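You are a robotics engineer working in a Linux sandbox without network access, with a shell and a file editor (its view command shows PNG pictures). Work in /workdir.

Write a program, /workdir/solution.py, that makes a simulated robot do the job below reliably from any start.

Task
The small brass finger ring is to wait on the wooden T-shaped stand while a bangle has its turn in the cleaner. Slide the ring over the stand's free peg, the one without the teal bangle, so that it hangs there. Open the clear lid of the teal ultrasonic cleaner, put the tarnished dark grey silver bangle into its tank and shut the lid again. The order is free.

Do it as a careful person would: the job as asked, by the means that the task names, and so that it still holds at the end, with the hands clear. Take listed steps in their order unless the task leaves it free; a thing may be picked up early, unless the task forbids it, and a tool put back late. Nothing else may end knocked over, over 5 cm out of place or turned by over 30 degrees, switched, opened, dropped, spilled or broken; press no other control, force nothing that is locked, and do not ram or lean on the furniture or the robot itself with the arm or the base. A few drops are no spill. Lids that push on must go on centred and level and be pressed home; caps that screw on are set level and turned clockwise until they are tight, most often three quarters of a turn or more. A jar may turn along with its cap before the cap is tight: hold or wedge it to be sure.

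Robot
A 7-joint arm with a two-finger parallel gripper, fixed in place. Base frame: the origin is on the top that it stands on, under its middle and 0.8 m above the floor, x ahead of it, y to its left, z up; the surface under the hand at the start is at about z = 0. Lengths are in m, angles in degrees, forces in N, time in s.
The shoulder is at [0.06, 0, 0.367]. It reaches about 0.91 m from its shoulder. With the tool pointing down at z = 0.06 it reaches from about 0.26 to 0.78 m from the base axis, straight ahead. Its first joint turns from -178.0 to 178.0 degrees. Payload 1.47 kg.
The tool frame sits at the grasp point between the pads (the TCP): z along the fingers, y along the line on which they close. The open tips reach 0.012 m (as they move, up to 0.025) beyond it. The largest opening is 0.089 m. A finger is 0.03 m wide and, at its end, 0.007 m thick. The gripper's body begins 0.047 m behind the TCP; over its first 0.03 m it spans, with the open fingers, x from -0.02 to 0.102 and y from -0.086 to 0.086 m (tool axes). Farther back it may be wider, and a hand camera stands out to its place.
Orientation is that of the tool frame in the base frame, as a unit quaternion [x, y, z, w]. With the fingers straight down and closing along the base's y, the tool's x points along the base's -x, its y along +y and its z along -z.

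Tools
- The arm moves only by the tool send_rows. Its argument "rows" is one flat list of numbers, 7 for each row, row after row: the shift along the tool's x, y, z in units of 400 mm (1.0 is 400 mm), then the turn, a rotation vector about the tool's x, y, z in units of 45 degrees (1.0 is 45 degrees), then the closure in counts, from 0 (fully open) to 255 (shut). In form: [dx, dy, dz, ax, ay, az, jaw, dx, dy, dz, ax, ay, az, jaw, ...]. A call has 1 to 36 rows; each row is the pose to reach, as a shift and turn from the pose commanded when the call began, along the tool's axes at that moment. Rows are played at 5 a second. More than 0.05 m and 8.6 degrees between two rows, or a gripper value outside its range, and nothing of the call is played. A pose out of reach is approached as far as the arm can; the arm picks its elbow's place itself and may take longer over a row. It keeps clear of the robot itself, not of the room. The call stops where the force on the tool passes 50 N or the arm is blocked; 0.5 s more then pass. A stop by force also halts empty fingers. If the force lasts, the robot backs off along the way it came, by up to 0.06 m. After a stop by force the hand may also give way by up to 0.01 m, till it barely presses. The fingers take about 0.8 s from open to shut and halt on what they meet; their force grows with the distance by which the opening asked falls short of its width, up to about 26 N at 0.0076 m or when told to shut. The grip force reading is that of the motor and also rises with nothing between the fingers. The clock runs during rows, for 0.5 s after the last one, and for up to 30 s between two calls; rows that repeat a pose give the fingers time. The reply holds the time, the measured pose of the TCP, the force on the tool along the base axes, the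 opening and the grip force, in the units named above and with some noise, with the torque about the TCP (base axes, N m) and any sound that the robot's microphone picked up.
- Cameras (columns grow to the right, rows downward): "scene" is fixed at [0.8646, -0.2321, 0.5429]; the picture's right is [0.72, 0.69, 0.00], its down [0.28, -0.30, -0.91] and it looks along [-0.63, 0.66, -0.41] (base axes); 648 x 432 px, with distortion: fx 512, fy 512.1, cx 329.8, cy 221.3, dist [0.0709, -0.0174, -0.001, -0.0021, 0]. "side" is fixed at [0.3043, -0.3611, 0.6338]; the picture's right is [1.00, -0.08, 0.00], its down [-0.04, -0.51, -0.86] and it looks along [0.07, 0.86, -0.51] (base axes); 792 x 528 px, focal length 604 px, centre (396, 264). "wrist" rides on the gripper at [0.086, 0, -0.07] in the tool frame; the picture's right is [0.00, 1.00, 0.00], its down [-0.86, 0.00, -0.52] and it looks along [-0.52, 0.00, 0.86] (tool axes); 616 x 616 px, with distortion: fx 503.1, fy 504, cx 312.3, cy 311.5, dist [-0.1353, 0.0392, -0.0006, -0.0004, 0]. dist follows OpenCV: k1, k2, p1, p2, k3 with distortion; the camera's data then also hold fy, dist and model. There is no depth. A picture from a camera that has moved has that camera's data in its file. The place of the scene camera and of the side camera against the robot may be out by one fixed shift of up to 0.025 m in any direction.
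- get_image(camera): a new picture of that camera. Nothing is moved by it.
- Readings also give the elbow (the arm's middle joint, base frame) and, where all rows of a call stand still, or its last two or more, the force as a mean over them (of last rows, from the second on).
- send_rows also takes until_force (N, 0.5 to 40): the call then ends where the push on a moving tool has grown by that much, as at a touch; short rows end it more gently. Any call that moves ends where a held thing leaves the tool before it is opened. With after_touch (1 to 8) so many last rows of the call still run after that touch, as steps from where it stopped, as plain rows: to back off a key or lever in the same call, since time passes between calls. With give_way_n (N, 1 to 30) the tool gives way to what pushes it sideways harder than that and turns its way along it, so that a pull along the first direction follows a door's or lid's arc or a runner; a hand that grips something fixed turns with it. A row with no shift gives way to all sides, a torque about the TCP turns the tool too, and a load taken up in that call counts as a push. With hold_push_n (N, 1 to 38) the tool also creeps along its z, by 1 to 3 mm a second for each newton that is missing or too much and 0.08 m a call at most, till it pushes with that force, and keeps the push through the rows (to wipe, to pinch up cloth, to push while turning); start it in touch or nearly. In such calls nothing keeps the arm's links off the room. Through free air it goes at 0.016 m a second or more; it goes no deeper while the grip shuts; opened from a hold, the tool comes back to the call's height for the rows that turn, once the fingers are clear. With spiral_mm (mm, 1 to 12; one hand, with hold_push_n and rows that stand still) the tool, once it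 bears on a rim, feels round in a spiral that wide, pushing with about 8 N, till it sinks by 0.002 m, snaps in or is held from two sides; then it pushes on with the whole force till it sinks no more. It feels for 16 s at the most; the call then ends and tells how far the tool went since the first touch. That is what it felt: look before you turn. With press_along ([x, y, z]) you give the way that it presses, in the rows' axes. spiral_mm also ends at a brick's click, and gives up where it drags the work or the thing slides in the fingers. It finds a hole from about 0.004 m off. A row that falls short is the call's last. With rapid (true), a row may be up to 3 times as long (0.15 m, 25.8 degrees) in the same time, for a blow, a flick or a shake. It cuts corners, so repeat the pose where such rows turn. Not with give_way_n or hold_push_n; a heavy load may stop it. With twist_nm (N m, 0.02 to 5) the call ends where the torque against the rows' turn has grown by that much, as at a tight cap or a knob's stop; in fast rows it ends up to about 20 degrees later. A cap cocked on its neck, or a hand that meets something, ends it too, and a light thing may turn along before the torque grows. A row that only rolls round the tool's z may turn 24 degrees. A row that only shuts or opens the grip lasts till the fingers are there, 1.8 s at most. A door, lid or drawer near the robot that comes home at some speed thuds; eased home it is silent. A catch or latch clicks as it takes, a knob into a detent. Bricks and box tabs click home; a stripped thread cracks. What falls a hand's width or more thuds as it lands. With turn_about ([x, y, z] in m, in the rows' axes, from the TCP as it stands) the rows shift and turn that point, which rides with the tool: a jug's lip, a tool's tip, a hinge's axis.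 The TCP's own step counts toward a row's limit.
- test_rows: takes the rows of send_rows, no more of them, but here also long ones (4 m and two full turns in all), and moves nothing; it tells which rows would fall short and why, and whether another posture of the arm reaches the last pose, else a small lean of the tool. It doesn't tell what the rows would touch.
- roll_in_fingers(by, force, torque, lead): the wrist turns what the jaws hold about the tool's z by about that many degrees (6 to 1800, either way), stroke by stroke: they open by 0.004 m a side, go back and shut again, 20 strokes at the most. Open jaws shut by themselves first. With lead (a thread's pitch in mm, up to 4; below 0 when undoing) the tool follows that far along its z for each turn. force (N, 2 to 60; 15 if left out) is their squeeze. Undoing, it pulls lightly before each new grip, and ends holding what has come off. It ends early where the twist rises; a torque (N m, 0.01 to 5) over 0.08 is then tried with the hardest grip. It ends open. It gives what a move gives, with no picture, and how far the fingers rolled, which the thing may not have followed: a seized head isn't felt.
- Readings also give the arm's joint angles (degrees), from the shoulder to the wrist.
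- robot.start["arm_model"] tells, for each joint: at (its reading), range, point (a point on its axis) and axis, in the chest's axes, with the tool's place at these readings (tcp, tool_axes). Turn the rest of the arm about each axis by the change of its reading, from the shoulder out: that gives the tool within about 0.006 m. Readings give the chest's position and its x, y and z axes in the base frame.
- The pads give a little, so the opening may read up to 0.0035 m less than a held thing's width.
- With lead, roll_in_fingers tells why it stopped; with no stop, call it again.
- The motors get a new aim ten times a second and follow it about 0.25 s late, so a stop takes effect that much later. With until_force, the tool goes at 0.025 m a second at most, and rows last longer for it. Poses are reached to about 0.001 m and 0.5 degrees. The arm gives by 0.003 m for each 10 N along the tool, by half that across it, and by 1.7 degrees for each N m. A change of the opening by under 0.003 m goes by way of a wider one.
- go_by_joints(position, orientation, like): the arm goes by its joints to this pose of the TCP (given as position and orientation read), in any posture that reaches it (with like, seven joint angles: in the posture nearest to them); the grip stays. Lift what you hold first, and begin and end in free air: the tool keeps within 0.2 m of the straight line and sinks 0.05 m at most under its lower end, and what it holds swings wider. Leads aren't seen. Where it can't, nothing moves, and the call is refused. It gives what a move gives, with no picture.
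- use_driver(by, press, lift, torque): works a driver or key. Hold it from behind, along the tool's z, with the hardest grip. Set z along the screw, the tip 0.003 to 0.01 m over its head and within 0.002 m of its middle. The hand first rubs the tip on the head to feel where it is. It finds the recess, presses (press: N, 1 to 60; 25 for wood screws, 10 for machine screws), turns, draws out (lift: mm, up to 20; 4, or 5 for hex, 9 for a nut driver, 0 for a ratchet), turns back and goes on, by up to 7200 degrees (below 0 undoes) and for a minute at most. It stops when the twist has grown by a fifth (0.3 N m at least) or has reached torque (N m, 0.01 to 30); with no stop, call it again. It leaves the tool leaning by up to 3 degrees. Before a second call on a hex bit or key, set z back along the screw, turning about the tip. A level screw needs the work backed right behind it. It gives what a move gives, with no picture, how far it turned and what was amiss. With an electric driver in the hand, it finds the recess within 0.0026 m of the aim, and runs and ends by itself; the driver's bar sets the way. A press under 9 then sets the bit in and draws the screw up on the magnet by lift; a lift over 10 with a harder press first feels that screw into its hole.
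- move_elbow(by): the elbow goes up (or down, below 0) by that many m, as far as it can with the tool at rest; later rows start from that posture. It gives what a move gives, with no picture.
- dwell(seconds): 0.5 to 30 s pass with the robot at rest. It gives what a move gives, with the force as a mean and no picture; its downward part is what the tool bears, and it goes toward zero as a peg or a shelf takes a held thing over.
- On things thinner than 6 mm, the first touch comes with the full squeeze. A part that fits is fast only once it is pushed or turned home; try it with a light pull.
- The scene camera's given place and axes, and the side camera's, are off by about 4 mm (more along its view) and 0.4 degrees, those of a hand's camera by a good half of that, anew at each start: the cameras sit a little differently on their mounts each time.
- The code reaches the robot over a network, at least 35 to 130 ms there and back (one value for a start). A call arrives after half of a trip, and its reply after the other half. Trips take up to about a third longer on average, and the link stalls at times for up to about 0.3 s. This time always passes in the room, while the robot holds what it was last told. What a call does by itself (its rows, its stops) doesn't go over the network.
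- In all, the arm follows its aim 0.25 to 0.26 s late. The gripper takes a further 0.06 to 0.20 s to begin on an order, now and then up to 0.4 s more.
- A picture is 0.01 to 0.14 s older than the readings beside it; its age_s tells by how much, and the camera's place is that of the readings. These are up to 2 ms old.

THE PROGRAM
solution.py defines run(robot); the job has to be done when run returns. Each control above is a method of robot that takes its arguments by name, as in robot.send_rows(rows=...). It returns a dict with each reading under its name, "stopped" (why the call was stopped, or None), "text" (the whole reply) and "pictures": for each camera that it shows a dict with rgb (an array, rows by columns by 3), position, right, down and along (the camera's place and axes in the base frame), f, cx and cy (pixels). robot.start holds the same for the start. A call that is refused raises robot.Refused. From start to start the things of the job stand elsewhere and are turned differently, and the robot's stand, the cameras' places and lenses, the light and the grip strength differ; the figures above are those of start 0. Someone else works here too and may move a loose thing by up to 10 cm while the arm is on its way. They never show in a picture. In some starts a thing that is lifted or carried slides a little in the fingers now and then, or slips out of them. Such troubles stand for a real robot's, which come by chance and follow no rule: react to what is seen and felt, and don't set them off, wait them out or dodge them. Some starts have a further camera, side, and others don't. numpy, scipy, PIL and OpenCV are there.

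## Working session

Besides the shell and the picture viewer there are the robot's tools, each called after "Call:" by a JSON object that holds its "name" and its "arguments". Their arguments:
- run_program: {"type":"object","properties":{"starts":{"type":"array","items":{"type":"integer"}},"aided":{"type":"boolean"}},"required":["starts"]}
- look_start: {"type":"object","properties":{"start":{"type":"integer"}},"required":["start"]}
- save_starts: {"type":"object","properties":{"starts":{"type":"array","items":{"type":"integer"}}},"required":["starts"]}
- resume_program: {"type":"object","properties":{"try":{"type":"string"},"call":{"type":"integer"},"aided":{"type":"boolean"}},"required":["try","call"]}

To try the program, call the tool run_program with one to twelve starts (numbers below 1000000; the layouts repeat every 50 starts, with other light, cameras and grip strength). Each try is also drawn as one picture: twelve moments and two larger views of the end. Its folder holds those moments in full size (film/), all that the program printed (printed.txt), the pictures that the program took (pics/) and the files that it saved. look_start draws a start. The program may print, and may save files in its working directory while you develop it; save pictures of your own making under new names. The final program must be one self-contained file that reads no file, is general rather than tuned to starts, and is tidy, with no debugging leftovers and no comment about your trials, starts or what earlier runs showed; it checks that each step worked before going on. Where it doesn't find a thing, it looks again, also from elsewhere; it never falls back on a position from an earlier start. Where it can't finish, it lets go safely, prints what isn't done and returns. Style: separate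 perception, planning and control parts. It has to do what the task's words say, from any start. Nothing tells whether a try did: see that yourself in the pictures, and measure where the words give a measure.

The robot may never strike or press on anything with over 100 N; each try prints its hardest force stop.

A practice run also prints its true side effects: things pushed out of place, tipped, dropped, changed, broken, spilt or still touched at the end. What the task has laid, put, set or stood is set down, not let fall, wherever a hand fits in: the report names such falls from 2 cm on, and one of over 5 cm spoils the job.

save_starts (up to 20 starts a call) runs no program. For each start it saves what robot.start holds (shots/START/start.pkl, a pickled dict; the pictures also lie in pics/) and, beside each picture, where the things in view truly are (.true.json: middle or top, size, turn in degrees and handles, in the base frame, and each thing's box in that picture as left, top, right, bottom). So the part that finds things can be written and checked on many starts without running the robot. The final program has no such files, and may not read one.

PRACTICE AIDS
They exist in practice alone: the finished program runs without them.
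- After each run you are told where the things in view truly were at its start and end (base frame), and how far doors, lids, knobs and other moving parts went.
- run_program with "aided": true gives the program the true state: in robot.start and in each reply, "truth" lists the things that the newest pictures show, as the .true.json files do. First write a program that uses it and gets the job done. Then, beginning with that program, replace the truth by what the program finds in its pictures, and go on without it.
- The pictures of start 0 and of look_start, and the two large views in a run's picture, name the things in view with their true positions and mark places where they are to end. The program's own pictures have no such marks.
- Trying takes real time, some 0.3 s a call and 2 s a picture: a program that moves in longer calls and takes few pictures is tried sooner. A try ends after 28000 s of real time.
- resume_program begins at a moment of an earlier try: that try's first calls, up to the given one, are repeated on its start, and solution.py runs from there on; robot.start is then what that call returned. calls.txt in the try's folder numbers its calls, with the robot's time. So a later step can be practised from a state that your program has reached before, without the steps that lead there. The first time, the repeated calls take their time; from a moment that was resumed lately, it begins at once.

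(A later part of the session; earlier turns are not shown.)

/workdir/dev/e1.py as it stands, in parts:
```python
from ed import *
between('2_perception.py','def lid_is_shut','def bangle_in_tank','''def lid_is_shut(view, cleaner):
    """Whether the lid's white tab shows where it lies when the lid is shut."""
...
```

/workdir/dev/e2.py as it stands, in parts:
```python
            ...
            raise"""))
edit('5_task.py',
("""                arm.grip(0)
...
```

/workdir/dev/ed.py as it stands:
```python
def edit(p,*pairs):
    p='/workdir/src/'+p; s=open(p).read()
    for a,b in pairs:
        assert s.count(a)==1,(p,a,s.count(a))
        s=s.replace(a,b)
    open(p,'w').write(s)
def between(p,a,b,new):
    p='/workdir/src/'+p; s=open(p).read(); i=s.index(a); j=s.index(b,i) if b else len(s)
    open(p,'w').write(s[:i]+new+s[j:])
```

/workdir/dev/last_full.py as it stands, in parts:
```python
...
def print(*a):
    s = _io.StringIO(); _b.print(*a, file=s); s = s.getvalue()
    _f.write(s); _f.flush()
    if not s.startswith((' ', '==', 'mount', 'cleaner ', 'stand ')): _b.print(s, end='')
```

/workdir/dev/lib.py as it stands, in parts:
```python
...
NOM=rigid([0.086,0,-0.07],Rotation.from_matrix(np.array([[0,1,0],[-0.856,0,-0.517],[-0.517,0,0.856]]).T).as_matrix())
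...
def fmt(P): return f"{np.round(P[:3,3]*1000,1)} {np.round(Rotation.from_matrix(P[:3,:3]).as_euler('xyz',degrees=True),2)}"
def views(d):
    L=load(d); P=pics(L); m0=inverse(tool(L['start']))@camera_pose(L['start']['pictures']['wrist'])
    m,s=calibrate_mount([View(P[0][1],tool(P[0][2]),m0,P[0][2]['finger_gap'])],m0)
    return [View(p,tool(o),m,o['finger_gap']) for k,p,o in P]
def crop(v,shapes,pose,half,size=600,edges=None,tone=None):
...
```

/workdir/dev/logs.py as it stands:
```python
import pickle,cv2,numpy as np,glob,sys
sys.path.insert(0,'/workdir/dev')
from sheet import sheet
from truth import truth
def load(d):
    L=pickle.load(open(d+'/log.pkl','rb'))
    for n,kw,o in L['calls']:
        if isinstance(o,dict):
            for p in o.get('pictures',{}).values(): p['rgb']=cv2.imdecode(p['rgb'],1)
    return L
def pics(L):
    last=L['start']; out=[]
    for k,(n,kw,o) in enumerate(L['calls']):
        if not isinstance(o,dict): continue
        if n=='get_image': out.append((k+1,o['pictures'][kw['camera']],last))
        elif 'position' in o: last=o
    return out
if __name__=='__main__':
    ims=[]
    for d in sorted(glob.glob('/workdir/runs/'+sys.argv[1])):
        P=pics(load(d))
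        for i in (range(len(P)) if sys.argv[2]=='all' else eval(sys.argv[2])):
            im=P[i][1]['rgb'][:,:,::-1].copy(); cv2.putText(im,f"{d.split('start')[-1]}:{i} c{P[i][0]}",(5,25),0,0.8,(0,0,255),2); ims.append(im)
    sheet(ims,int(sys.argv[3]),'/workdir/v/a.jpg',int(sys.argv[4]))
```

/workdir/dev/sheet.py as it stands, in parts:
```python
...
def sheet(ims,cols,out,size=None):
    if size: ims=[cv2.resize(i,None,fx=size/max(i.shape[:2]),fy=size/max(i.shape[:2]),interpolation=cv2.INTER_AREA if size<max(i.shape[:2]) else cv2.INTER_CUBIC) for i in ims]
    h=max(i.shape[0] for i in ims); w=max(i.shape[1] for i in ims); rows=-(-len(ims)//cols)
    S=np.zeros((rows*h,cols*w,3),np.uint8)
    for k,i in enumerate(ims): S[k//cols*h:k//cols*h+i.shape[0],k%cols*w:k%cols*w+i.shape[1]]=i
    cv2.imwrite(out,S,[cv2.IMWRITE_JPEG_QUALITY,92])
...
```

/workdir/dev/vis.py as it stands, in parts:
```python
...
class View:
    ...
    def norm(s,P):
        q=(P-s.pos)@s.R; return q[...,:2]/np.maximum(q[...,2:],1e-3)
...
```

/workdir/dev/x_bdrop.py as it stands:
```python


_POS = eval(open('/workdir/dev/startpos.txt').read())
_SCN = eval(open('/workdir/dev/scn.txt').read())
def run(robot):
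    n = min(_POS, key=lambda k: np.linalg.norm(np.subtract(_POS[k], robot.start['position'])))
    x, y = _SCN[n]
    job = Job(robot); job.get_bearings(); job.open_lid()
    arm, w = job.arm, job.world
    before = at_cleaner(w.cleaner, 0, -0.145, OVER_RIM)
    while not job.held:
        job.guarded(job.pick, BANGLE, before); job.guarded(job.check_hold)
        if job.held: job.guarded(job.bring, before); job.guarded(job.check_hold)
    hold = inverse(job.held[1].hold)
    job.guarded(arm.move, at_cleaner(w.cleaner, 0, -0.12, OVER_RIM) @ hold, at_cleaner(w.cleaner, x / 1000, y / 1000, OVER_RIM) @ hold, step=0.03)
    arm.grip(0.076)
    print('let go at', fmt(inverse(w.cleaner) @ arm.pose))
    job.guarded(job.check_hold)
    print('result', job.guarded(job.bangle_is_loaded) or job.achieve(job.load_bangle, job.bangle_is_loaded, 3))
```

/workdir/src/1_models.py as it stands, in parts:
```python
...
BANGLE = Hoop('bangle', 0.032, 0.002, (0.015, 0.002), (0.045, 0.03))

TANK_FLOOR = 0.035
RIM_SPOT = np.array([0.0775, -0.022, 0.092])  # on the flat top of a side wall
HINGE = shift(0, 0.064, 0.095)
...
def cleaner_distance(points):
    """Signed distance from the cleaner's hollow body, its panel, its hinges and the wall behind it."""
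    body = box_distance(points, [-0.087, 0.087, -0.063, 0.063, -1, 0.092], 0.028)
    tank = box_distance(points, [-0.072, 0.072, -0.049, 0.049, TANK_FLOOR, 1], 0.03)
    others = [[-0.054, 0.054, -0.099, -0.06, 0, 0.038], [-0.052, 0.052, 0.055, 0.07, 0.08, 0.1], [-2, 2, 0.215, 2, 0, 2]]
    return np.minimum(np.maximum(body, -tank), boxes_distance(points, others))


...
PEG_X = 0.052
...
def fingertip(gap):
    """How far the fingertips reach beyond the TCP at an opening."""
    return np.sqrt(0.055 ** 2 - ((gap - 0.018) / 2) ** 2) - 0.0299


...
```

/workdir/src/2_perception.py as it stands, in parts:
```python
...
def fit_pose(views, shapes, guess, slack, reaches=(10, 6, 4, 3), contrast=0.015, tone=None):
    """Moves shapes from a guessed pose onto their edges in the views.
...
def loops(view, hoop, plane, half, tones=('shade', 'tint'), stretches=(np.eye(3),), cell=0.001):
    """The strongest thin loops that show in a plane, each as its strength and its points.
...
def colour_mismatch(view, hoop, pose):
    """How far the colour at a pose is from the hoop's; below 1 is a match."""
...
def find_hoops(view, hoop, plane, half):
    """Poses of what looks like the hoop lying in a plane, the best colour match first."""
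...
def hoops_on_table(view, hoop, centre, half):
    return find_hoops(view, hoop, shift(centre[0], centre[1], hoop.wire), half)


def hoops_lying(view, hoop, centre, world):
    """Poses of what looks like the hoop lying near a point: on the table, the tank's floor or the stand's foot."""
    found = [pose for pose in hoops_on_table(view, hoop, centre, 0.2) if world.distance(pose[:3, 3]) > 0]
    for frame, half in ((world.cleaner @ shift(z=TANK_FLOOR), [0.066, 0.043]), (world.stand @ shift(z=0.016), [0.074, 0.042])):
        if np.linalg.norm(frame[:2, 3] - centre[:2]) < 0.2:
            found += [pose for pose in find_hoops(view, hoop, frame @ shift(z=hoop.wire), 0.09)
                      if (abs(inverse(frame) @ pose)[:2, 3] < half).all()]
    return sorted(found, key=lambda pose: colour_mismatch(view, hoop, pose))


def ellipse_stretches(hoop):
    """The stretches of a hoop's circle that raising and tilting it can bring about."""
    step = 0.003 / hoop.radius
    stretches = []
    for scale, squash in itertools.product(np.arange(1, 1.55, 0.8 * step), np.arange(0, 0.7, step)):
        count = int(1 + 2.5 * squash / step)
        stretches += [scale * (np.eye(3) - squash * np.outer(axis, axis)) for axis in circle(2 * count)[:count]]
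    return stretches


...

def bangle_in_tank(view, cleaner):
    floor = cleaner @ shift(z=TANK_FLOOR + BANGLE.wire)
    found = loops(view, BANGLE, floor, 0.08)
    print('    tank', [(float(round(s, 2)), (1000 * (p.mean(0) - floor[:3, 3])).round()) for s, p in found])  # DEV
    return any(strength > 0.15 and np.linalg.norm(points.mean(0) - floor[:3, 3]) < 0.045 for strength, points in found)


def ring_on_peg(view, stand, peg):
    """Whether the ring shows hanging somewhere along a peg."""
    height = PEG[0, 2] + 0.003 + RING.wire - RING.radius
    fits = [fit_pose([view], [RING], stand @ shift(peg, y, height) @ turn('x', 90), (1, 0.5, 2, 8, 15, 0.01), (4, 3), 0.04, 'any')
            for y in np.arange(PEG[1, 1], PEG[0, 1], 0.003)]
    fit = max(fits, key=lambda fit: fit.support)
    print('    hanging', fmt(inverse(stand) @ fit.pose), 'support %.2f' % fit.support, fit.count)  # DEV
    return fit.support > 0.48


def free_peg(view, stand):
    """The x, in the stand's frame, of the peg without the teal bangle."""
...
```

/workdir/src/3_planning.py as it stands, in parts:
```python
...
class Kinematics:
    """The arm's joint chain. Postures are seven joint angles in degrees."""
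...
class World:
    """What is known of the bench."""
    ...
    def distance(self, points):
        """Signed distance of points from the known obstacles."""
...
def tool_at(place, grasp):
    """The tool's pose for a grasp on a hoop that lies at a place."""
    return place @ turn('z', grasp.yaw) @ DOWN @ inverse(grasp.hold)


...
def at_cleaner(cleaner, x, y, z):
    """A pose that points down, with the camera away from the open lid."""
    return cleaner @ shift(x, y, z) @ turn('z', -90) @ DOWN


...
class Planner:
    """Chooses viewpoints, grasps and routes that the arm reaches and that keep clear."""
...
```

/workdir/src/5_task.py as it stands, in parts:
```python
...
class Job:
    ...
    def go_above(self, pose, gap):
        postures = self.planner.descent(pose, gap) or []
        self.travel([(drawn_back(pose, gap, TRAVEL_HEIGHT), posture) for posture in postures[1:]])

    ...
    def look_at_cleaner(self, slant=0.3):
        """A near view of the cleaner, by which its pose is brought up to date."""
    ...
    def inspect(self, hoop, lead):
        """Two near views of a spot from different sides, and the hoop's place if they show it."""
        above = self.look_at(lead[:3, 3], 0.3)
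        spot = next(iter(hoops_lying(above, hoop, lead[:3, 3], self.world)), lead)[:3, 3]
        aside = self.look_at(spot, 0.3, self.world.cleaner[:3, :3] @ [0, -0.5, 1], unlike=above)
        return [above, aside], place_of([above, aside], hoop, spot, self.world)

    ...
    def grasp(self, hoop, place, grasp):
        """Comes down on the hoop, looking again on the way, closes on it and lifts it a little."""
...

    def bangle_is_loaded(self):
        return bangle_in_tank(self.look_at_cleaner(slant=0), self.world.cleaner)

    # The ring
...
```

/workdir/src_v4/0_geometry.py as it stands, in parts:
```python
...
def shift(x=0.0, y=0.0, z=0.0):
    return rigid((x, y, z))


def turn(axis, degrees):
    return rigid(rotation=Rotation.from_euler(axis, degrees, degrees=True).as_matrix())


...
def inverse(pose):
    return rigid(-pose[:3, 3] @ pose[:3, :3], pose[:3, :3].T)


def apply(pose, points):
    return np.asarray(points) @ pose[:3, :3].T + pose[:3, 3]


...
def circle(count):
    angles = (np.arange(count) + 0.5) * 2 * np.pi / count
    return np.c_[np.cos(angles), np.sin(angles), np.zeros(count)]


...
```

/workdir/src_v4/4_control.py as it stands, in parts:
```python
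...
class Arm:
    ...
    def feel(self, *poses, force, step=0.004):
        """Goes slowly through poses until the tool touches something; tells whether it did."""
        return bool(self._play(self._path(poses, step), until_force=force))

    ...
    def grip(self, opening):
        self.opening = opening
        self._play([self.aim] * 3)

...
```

View /workdir/v/a.jpg

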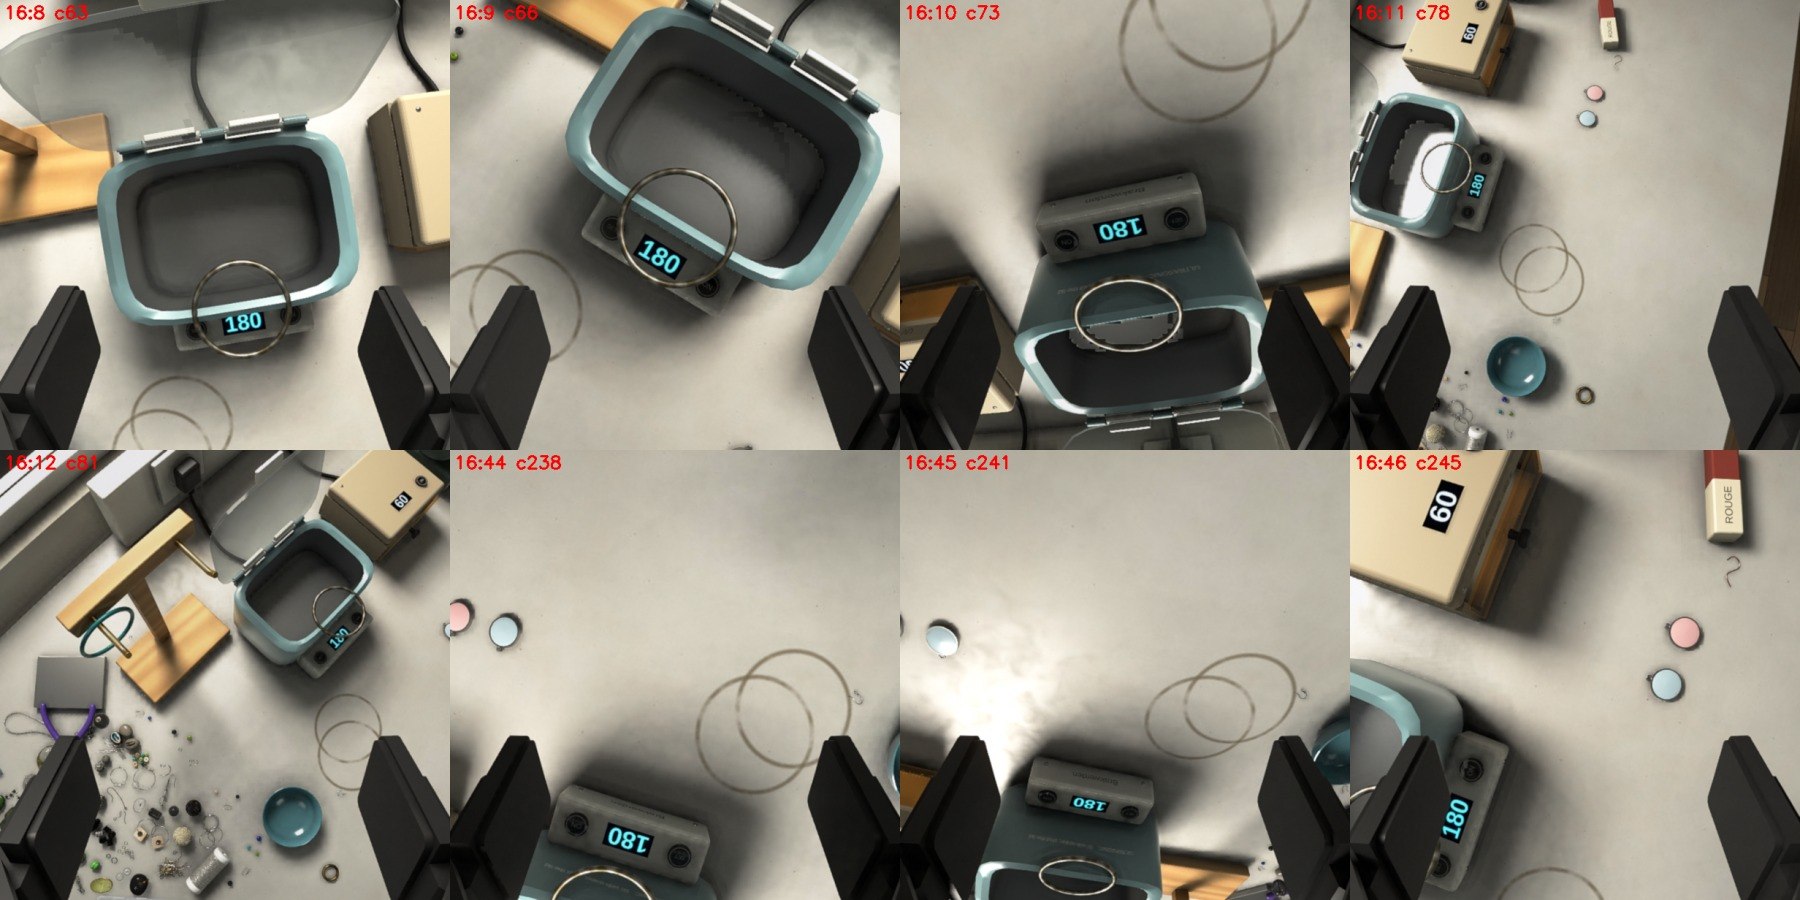

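```bash
cd /workdir && cat dev/falls.py; python dev/falls.py "0[12]*" 2>&1 | tail -50; python dev/falls.py "03[01]*" | tail -20; cat dev/lib.py
```

```text
import sys,pickle,glob,os,numpy as np
for d in sorted(glob.glob('/workdir/runs/'+sys.argv[1])):
    if not os.path.exists(d+'/log.pkl'): continue
    L=pickle.load(open(d+'/log.pkl','rb')); C=[(k+1,n,o) for k,(n,kw,o) in enumerate(L['calls']) if isinstance(o,dict) and n!='get_image']
    F=[]
    for i,(k,n,o) in enumerate(C):
        if o.get('stopped') and 'left the tool' in o['stopped']:
            w=C[i-1][2]['finger_gap']; F.append('%s@%.3f'%('ring' if 0.015<w<0.03 else 'bangle',o['position'][2]))
    if F: print(d.split('/')[-1],F)
013_start1 ['bangle@0.155', 'ring@0.163']
013_start2 ['ring@0.174', 'ring@0.177']
013_start4 ['bangle@0.154', 'ring@0.268']
013_start5 ['ring@0.271']
013_start7 ['bangle@0.107', 'bangle@0.246']
016_start2 ['ring@0.060']
016_start4 ['bangle@0.160', 'bangle@0.148']
016_start5 ['ring@0.061']
016_start7 ['bangle@0.158']
017_start17 ['ring@0.039', 'ring@0.038', 'ring@0.037', 'ring@0.036']
017_start20 ['ring@0.236']
017_start6 ['bangle@0.048']
018_start23 ['ring@0.035', 'ring@0.035', 'ring@0.036', 'ring@0.037', 'ring@0.039', 'ring@0.041']
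019_start1 ['bangle@0.143', 'ring@0.044', 'ring@0.228', 'ring@0.179']
019_start10 ['bangle@0.052', 'ring@0.180', 'ring@0.060', 'ring@0.062', 'ring@0.237']
019_start15 ['bangle@0.055', 'bangle@0.070', 'ring@0.176']
019_start18 ['bangle@0.144', 'ring@0.041']
019_start20 ['ring@0.061']
019_start22 ['bangle@0.159']
022_start10 ['ring@0.166']
022_start15 ['bangle@0.046']
022_start18 ['bangle@0.160']
022_start2 ['ring@0.190', 'ring@0.165', 'ring@0.094']
024_start10 ['ring@0.061']
024_start2 ['bangle@0.124']
025_start3 ['ring@0.035']
028_start9 ['ring@0.119']
029_start1 ['bangle@0.068']
030_start18 ['ring@0.060', 'ring@0.060', 'ring@0.059']
030_start22 ['bangle@0.053']
030_start4 ['ring@0.129']
030_start7 ['bangle@0.055', 'bangle@0.126']
031_start30 ['ring@0.186', 'ring@0.062', 'bangle@0.070']
031_start31 ['ring@0.060', 'ring@0.059']
031_start33 ['ring@0.060', 'ring@0.060']
import sys,glob,time; sys.path.insert(0,'/workdir/dev')
from logs import *
for _f in sorted(glob.glob('/workdir/src/[0-4]_*.py')): exec(compile(open(_f).read(),_f,'exec'))
np.set_printoptions(precision=4,suppress=True,linewidth=170)
NOM=rigid([0.086,0,-0.07],Rotation.from_matrix(np.array([[0,1,0],[-0.856,0,-0.517],[-0.517,0,0.856]]).T).as_matrix())
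def tool(o): return rigid(o['position'],Rotation.from_quat(o['orientation']).as_matrix())
def draw(v,shapes,pose,im=None,scale=1,col=(255,0,255)):
    if im is None: im=cv2.resize(v.rgb[:,:,::-1],None,fx=scale,fy=scale,interpolation=cv2.INTER_CUBIC)
    for s in shapes:
        p,_=s.outline(inverse(pose)@v.pose)
        for u in (v.project(apply(pose,p))+.5)*scale-.5:
            if abs(u).max()<1e4: cv2.circle(im,tuple(np.round(u*16).astype(int)),10,col,-1,cv2.LINE_AA,4)
    return im
def fmt(P): return f"{np.round(P[:3,3]*1000,1)} {np.round(Rotation.from_matrix(P[:3,:3]).as_euler('xyz',degrees=True),2)}"
def views(d):
    L=load(d); P=pics(L); m0=inverse(tool(L['start']))@camera_pose(L['start']['pictures']['wrist'])
    m,s=calibrate_mount([View(P[0][1],tool(P[0][2]),m0,P[0][2]['finger_gap'])],m0)
    return [View(p,tool(o),m,o['finger_gap']) for k,p,o in P]
def crop(v,shapes,pose,half,size=600,edges=None,tone=None):
    u=v.project(pose[:3,3]); sc=size/(2*half); M=np.array([[sc,0,size/2-sc*u[0]],[0,sc,size/2-sc*u[1]]])
    im=cv2.warpAffine(v.rgb[:,:,::-1],M,(size,size),flags=cv2.INTER_CUBIC)
    for s in shapes:
        p,_=s.outline(inverse(pose)@v.pose)
        for q in v.project(apply(pose,p))@M[:,:2].T+M[:,2]: cv2.circle(im,tuple(np.round(q*16).astype(int)),20,(255,0,255),-1,cv2.LINE_AA,4)
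        if edges:
            for q in find_edges(v,s,pose,edges,0.015,tone)[1]@M[:,:2].T+M[:,2]: cv2.circle(im,tuple(np.round(q*16).astype(int)),20,(0,255,0),-1,cv2.LINE_AA,4)
    return im
```

```bash
cd /workdir && cat > dev/t32.py <<'E'
from lib import *
def leaning_fits(view, cleaner, tone):
    walls = [turn('z', bearing) @ shift(reach) for bearing, reach in zip((0, 90, 180, 270), (0.071, 0.048) * 2)]
    guesses = [wall @ shift(-2 * BANGLE.radius * np.cos(np.radians(tilt)), along, TANK_FLOOR + BANGLE.wire) @ turn('y', -tilt) @ shift(BANGLE.radius)
               for wall, along, tilt in itertools.product(walls, np.arange(-0.032, 0.033, 0.008), range(20, 90, 10))]
    guesses = [g for g in guesses if cleaner_distance(apply(g, circle(16) * BANGLE.radius)).min() > -0.002]
    fits = [fit_pose([view], [BANGLE], cleaner @ g, (3, 3, 2, 6, 6, 0.01), (8, 5, 3), 0.04, tone) for g in guesses]
    return sorted(fits, key=lambda f: -f.support), len(guesses)
ims=[]
for d,idx,cx in (('034_start13',[8,9,10],0.51),('034_start16',[8,9,53],0.56)):
    V=views('/workdir/runs/'+d)
    for i in idx:
        c=shift(cx,0.36)
        for tone in ('tint','any'):
            t=time.time(); F,n=leaning_fits(V[i],c,tone)
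            print(d,i,tone,n,'%.1fs'%(time.time()-t),[round(f.support,2) for f in F[:6]],F[0].count,fmt(inverse(c)@F[0].pose),'mis %.2f'%colour_mismatch(V[i],BANGLE,F[0].pose))
            ims.append(crop(V[i],[BANGLE],F[0].pose,130,450))
sheet(ims,4,'/workdir/v/a.jpg',450)
E
cd dev && python t32.py
```

```text
034_start13 8 tint 180 3.3s [np.float64(0.99), np.float64(0.97), np.float64(0.97), np.float64(0.96), np.float64(0.96), np.float64(0.73)] 96 [ -0.1 -40.   67.2] [  0.52 -70.6  -89.83] mis 0.22
034_start13 8 any 180 3.7s [np.float64(0.56), np.float64(0.55), np.float64(0.48), np.float64(0.45), np.float64(0.33), np.float64(0.31)] 96 [ -0.2 -39.6  67.6] [ -0.41 -68.56 -90.01] mis 0.17
034_start13 9 tint 180 3.4s [np.float64(0.89), np.float64(0.8), np.float64(0.79), np.float64(0.75), np.float64(0.36), np.float64(0.34)] 96 [ -0.3 -39.9  67.1] [  0.69 -70.28 -90.01] mis 0.31
034_start13 9 any 180 3.2s [np.float64(0.7), np.float64(0.45), np.float64(0.41), np.float64(0.39), np.float64(0.39), np.float64(0.28)] 96 [ -0.3 -40.   67.4] [  0.7  -70.25 -90.  ] mis 0.30
034_start13 10 tint 180 3.4s [np.float64(0.34), np.float64(0.33), np.float64(0.3), np.float64(0.28), np.float64(0.27), np.float64(0.24)] 96 [-31.9 -22.2  58.7] [ -2.82 -43.99 -89.87] mis 2.27
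034_start13 10 any 180 2.4s [np.float64(0.4), np.float64(0.39), np.float64(0.36), np.float64(0.36), np.float64(0.35), np.float64(0.35)] 96 [ -5.9 -30.7  67.5] [  3.17 -57.01 -89.84] mis 1.61
034_start16 8 tint 180 2.5s [np.float64(0.29), np.float64(0.27), np.float64(0.27), np.float64(0.27), np.float64(0.26), np.float64(0.24)] 96 [  6.8 -40.4  67.7] [ -3.68 -76.38 -90.57] mis 0.35
034_start16 8 any 180 3.0s [np.float64(0.3), np.float64(0.28), np.float64(0.28), np.float64(0.27), np.float64(0.27), np.float64(0.26)] 96 [67.2 11.9 70.1] [  3.2  -86.63  -1.59] mis 0.81
034_start16 9 tint 180 3.0s [np.float64(0.29), np.float64(0.26), np.float64(0.25), np.float64(0.24), np.float64(0.22), np.float64(0.22)] 96 [  5.1 -33.2  65. ] [ -2.21 -60.34 -89.99] mis 0.27
034_start16 9 any 180 3.4s [np.float64(0.3), np.float64(0.29), np.float64(0.26), np.float64(0.24), np.float64(0.24), np.float64(0.23)] 96 [ -1.4 -33.5  64.2] [ -0.06 -60.4  -90.  ] mis 0.25
034_start16 53 tint 180 3.2s [np.float64(0.21), np.float64(0.21), np.float64(0.2), np.float64(0.2), np.float64(0.2), np.float64(0.2)] 96 [24.2 38.2 67.6] [ -2.13 -73.56  90.21] mis 0.54
034_start16 53 any 180 3.7s [np.float64(0.28), np.float64(0.26), np.float64(0.26), np.float64(0.24), np.float64(0.23), np.float64(0.23)] 96 [37.9 16.4 47. ] [  1.39 -18.96   0.01] mis 0.51
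```

View /workdir/v/a.jpg

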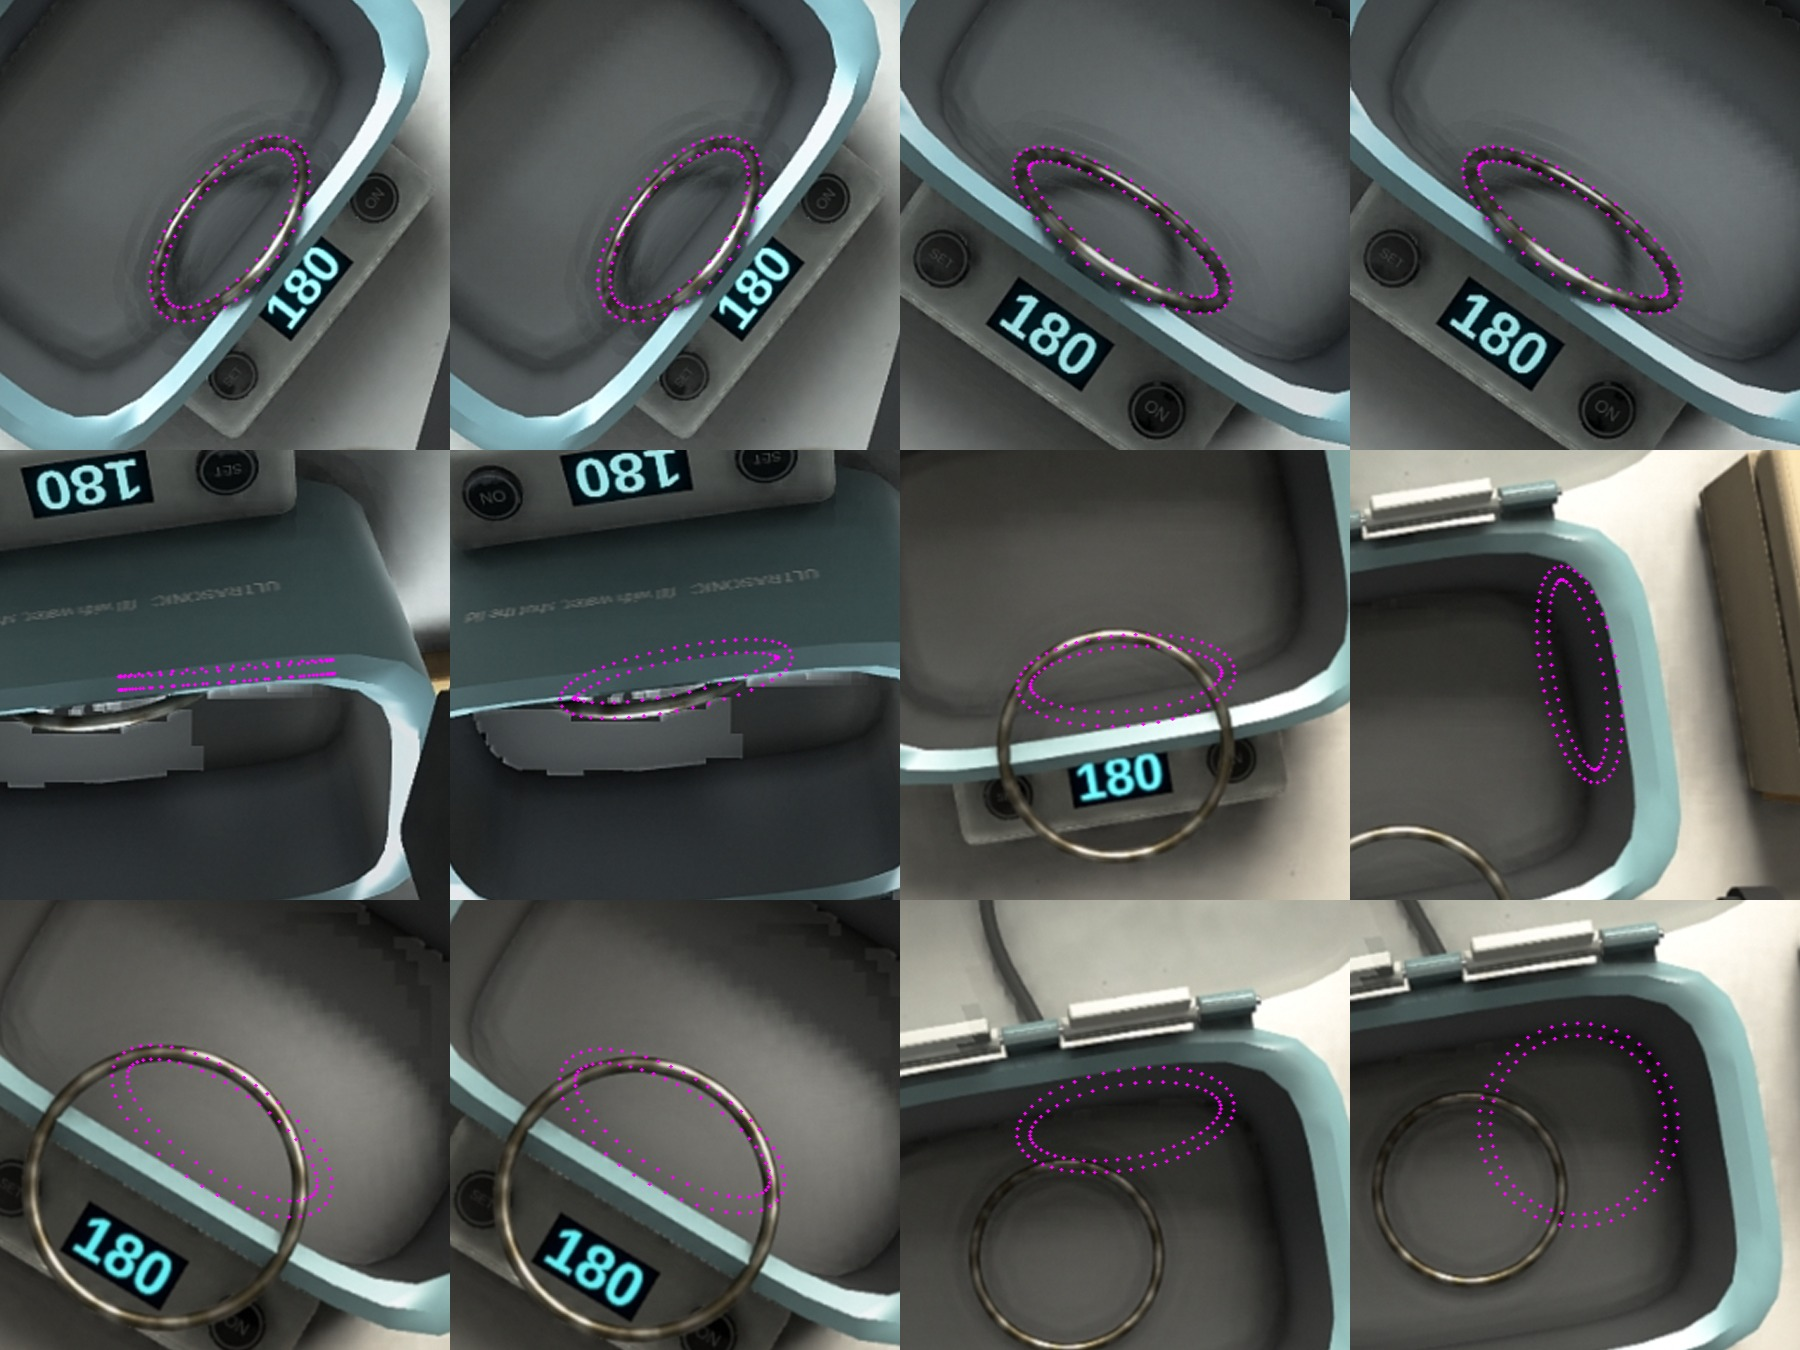

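```bash
cd /workdir/dev && cat t30.py | head -30; cat > t33.py <<'E'
from lib import *
for d,cx in (('034_start13',0.51),('034_start16',0.56),('031_start31',0.61)):
    L=load('/workdir/runs/'+d); V=views('/workdir/runs/'+d)
    w=World(); w.cleaner=shift(cx,0.36); w.stand=shift(cx-0.17,0.44); w.free_peg=PEG_X; w.lid=98
    P=Planner(Kinematics(L['start']),w,NOM)
    class S:
        def doubts(s,p): return np.zeros(p.shape[:-1],bool)
    for bearing,reach,along in ((270,0.049,0),(270,0.049,0.02),(90,0.049,0),(0,0.072,0)):
        for tilt in (50,60,70,80):
            place=w.cleaner@turn('z',bearing)@shift(reach-2*0.032*np.cos(np.radians(tilt)),along,TANK_FLOOR+0.002)@turn('y',-tilt)@shift(0.032)
            print(d,bearing,along,tilt,end=' ')
            g=P.grasp(BANGLE,place,at_cleaner(w.cleaner,0,-0.145,0.107),S(),[])
            if g: print('        ',fmt(inverse(w.cleaner)@tool_at(place,g)))
E
python t33.py
```

```text
from lib import *
import io,contextlib
L=load('/workdir/runs/024_start10'); kin=Kinematics(L['start'])
c=shift(0.56,0.36); w=World(); w.cleaner=c; w.stand=c@shift(-0.17,0.08); w.lid=float(sys.argv[2]); w.free_peg=PEG_X
pl=Planner(kin,w,NOM)
class S:
    def doubts(s,p): return np.zeros(p.shape[:-1],bool)
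goal=at_cleaner(c,-0.15,-0.05,0.1)
for x,y,z in eval(sys.argv[1]):
    p=c@shift(x/1000,y/1000,z/1000); t=time.time(); out=[]
    for k in range(4):
        with contextlib.redirect_stdout(io.StringIO()):
            g=pl.grasp(RING,p,goal,S(),[])
            if g: out.append('grasp lean %d'%g.lean); break
            try: pose,s=pl.drag(RING,p,S())
            except Trouble: out.append('X'); break
        p=shift(*s*0.88)@p
        if z==17 and w.distance(p[:3,3]-[0,0,0.004])>0: p[2,3]=0.002
        out.append('tilt %d -> %s'%(np.degrees(np.arccos(-pose[2,2])),(1000*apply(inverse(c),p[:3,3])[:2]).round()))
    print((x,y,z),out,'%.0fs'%(time.time()-t),flush=True)
034_start13 270 0 50     reach (0, -40, 0.08, 0.068, False) cost 3.88
         [  0.  -12.4  77. ] [180. -10. -90.]
034_start13 270 0 60     reach (0, -50, 0.08, 0.068, False) cost 4.36
         [  0.  -17.   80.6] [180. -10. -90.]
034_start13 270 0 70     reach (0, -58, 0.08, 0.068, False) cost 4.91
         [  0.  -21.6  82.7] [-180.  -12.  -90.]
034_start13 270 0 80     reach None cost inf
034_start13 270 0.02 50     reach (0, -40, 0.018, 0.004, False) cost 3.85
         [-12.  -11.4  82.5] [180. -10. -90.]
034_start13 270 0.02 60     reach (0, -50, 0.018, 0.004, False) cost 4.36
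         [-12.  -16.1  86.1] [180. -10. -90.]
034_start13 270 0.02 70     reach (0, -58, 0.018, 0.004, False) cost 4.92
         [-12.  -20.4  88.1] [-180.  -12.  -90.]
034_start13 270 0.02 80     reach None cost inf
034_start13 90 0 50     reach (195, 22, 0.018, 0.004, False) cost 3.09
         [31.9 11.1 82. ] [-167.21   26.44  -74.45]
034_start13 90 0 60     reach (195, 30, 0.018, 0.004, False) cost 3.60
         [30.9 14.  85.4] [-165.25   28.32  -75.25]
034_start13 90 0 70     reach (180, 40, 0.018, 0.004, False) cost 4.06
         [32.  14.9 81. ] [180.  30. -90.]
034_start13 90 0 80     reach None cost inf
034_start13 0 0 50     reach None cost inf
034_start13 0 0 60     reach None cost inf
034_start13 0 0 70     reach None cost inf
034_start13 0 0 80     reach None cost inf
034_start16 270 0 50     reach (0, -40, 0.08, 0.068, False) cost 3.89
         [  0.  -12.4  77. ] [180. -10. -90.]
034_start16 270 0 60     reach (0, -50, 0.08, 0.068, False) cost 4.37
         [  0.  -17.   80.6] [180. -10. -90.]
034_start16 270 0 70     reach (0, -58, 0.08, 0.068, False) cost 4.92
         [  0.  -21.6  82.7] [-180.  -12.  -90.]
034_start16 270 0 80     reach None cost inf
034_start16 270 0.02 50     reach (0, -40, 0.018, 0.004, False) cost 3.86
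         [-12.  -11.4  82.5] [180. -10. -90.]
034_start16 270 0.02 60     reach (0, -50, 0.018, 0.004, False) cost 4.37
         [-12.  -16.1  86.1] [180. -10. -90.]
034_start16 270 0.02 70     reach (0, -58, 0.018, 0.004, False) cost 4.92
         [-12.  -20.4  88.1] [-180.  -12.  -90.]
034_start16 270 0.02 80     reach None cost inf
034_start16 90 0 50     reach (195, 22, 0.018, 0.004, False) cost 3.07
         [31.9 11.1 82. ] [-167.21   26.44  -74.45]
034_start16 90 0 60     reach (195, 30, 0.018, 0.004, False) cost 3.57
         [30.9 14.  85.4] [-165.25   28.32  -75.25]
034_start16 90 0 70     reach (180, 40, 0.018, 0.004, False) cost 4.05
         [32.  14.9 81. ] [180.  30. -90.]
034_start16 90 0 80     reach None cost inf
034_start16 0 0 50     reach None cost inf
034_start16 0 0 60     reach None cost inf
034_start16 0 0 70     reach None cost inf
034_start16 0 0 80     reach None cost inf
031_start31 270 0 50     reach (0, -40, 0.08, 0.068, False) cost 3.92
         [  0.  -12.4  77. ] [180. -10. -90.]
031_start31 270 0 60     reach (0, -50, 0.08, 0.068, False) cost 4.40
         [  0.  -17.   80.6] [180. -10. -90.]
031_start31 270 0 70     reach (0, -58, 0.08, 0.068, False) cost 4.95
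         [  0.  -21.6  82.7] [-180.  -12.  -90.]
031_start31 270 0 80     reach None cost inf
031_start31 270 0.02 50     reach (0, -40, 0.018, 0.004, False) cost 3.88
         [-12.  -11.4  82.5] [180. -10. -90.]
031_start31 270 0.02 60     reach (0, -50, 0.018, 0.004, False) cost 4.39
         [-12.  -16.1  86.1] [180. -10. -90.]
031_start31 270 0.02 70     reach (0, -58, 0.018, 0.004, False) cost 4.95
         [-12.  -20.4  88.1] [-180.  -12.  -90.]
031_start31 270 0.02 80     reach None cost inf
031_start31 90 0 50     reach (195, 22, 0.018, 0.004, False) cost 3.06
         [31.9 11.1 82. ] [-167.21   26.44  -74.45]
031_start31 90 0 60     reach (195, 30, 0.018, 0.004, False) cost 3.55
         [30.9 14.  85.4] [-165.25   28.32  -75.25]
031_start31 90 0 70     reach (180, 40, 0.018, 0.004, False) cost 4.06
         [32.  14.9 81. ] [180.  30. -90.]
031_start31 90 0 80     reach None cost inf
031_start31 0 0 50     reach None cost inf
031_start31 0 0 60     reach None cost inf
031_start31 0 0 70     reach None cost inf
031_start31 0 0 80     reach None cost inf
```

```bash
cd /workdir && cat dev/ed.py; grep -n "0\.092\|0\.0935" src/*.py | cut -c1-160; python - <<'E'
import sys; sys.path.insert(0,'dev')
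from ed import *
import inspect; print(inspect.signature(edit))
E
```

```text
def edit(p,*pairs):
    p='/workdir/src/'+p; s=open(p).read()
    for a,b in pairs:
        assert s.count(a)==1,(p,a,s.count(a))
        s=s.replace(a,b)
    open(p,'w').write(s)
def between(p,a,b,new):
    p='/workdir/src/'+p; s=open(p).read(); i=s.index(a); j=s.index(b,i) if b else len(s)
    open(p,'w').write(s[:i]+new+s[j:])
src/1_models.py:64:    return np.sign(spokes) * abs(spokes) ** 0.417 * [0.074 + margin, 0.051 + margin, 0] + [0, 0, 0.092]
src/1_models.py:71:RIM_SPOT = np.array([0.0775, -0.022, 0.092])  # on the flat top of a side wall
src/1_models.py:74:TAB = Solid('light', corners([-0.018, 0.018, -0.076, -0.059, 0.0935, 0.097]))
src/1_models.py:76:CLEANER_PATTERN = [('teal', 0.092, [(tank_edge(0.005), 1), (tank_edge(-0.008), -0.5), (tank_edge(-0.02), -0.5)])]
src/1_models.py:81:    body = box_distance(points, [-0.087, 0.087, -0.063, 0.063, -1, 0.092], 0.028)
src/1_models.py:88:    return np.minimum(box_distance(points, [-0.087, 0.087, -0.063, 0.063, 0.092, 0.098], 0.028),
(p, *pairs)
```

```bash
cd /workdir && cp -r src src_v5 && python - <<'E'
import sys; sys.path.insert(0,'dev')
from ed import *
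edit('1_models.py',
 ("+ [0, 0, 0.092]","+ [0, 0, RIM]"),
 ("TANK_FLOOR = 0.035\nRIM_SPOT = np.array([0.0775, -0.022, 0.092])","TANK_FLOOR, RIM = 0.035, 0.092\nRIM_SPOT = np.array([0.0775, -0.022, RIM])"),
 ("('teal', 0.092,","('teal', RIM,"),
 ("-1, 0.092], 0.028)","-1, RIM], 0.028)"),
 ("0.063, 0.092, 0.098]","0.063, RIM, 0.098]"))
between('2_perception.py','def hoops_lying','def ellipse_stretches','''def hoops_lying(view, hoop, centre, world):
    """Poses of what looks like the hoop lying near a point: on the table, the tank's floor or rim, or the stand's foot."""
    found = [pose for pose in hoops_on_table(view, hoop, centre, 0.2) if world.distance(pose[:3, 3]) > 0]
    for frame, height, half in ((world.cleaner, TANK_FLOOR, [0.066, 0.043]), (world.cleaner, RIM, [0.087, 0.063]),
                                (world.stand, 0.016, [0.074, 0.042])):
        if np.linalg.norm(frame[:2, 3] - centre[:2]) < 0.2:
            found += [pose for pose in find_hoops(view, hoop, frame @ shift(z=height + hoop.wire), 0.11)
                      if (abs(inverse(frame) @ pose)[:2, 3] < half).all()]
    return sorted(found, key=lambda pose: colour_mismatch(view, hoop, pose))


''')
between('2_perception.py','def bangle_in_tank','def ring_on_peg','''def bangle_in_tank(view, cleaner):
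    """The highest point, in the cleaner's frame, of a bangle that lies in the tank or leans on its front wall, or None."""
    floor, radius = shift(z=TANK_FLOOR + BANGLE.wire), BANGLE.radius
    for strength, points in loops(view, BANGLE, cleaner @ floor, 0.08):
        points = apply(inverse(cleaner), points)
        print('    tank', round(float(strength), 2), (1000 * points.mean(0)).round())  # DEV
        if strength > 0.15 and np.linalg.norm(points.mean(0)[:2]) < 0.045:
            return points[0] + [0, 0, BANGLE.wire]
    guesses = [floor @ shift(x, 2 * radius * np.cos(np.radians(tilt)) - 0.049) @ turn('x', -tilt) @ shift(y=-radius)
               for x, tilt in itertools.product(np.arange(-0.032, 0.033, 0.008), range(15, 90, 7))]
    fit = max((fit_pose([view], [BANGLE], cleaner @ guess, (3, 3, 2, 6, 6, 0.01), (8, 5, 3), 0.04) for guess in guesses),
              key=lambda fit: fit.support)
    points = apply(inverse(cleaner) @ fit.pose, circle(48) * radius)
    print('    leaning', fmt(inverse(cleaner) @ fit.pose), 'support %.2f' % fit.support, fit.count)  # DEV
    return points[points[:, 2].argmax()] + [0, 0, BANGLE.wire] if fit.support > 0.55 else None


''')
edit('5_task.py',
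('''    def bangle_is_loaded(self):
        return bangle_in_tank(self.look_at_cleaner(slant=0), self.world.cleaner)
''','''    def tip_bangle_over(self, top):
        """Pushes the top of a bangle that leans out of the tank inwards, so that it lies down."""
        start, end = [at_cleaner(self.world.cleaner, top[0], top[1] + step, RIM + 0.0015 + fingertip(0)) for step in (-0.025, 0.025)]
        self.arm.grip(0)
        self.go_above(start, 0)
        self.arm.feel(start, end, force=5)

    def bangle_is_loaded(self):
        """Whether the bangle shows in the tank and out of the lid's way, if need be after tipping it over."""
        for _ in range(3):
            top = bangle_in_tank(self.look_at_cleaner(slant=0), self.world.cleaner)
            if top is None or top[2] < RIM + 0.001:
                return top is not None
            self.tip_bangle_over(top)
        return False
'''))
E
echo "{14:(0,-48),3:(0,-36),8:(0,-30),11:(0,-24),16:(0,-55),13:(0,-42)}" > dev/scn.txt; dev/build.sh dev/x_bdrop.py && echo ok
```

```text
ok
```

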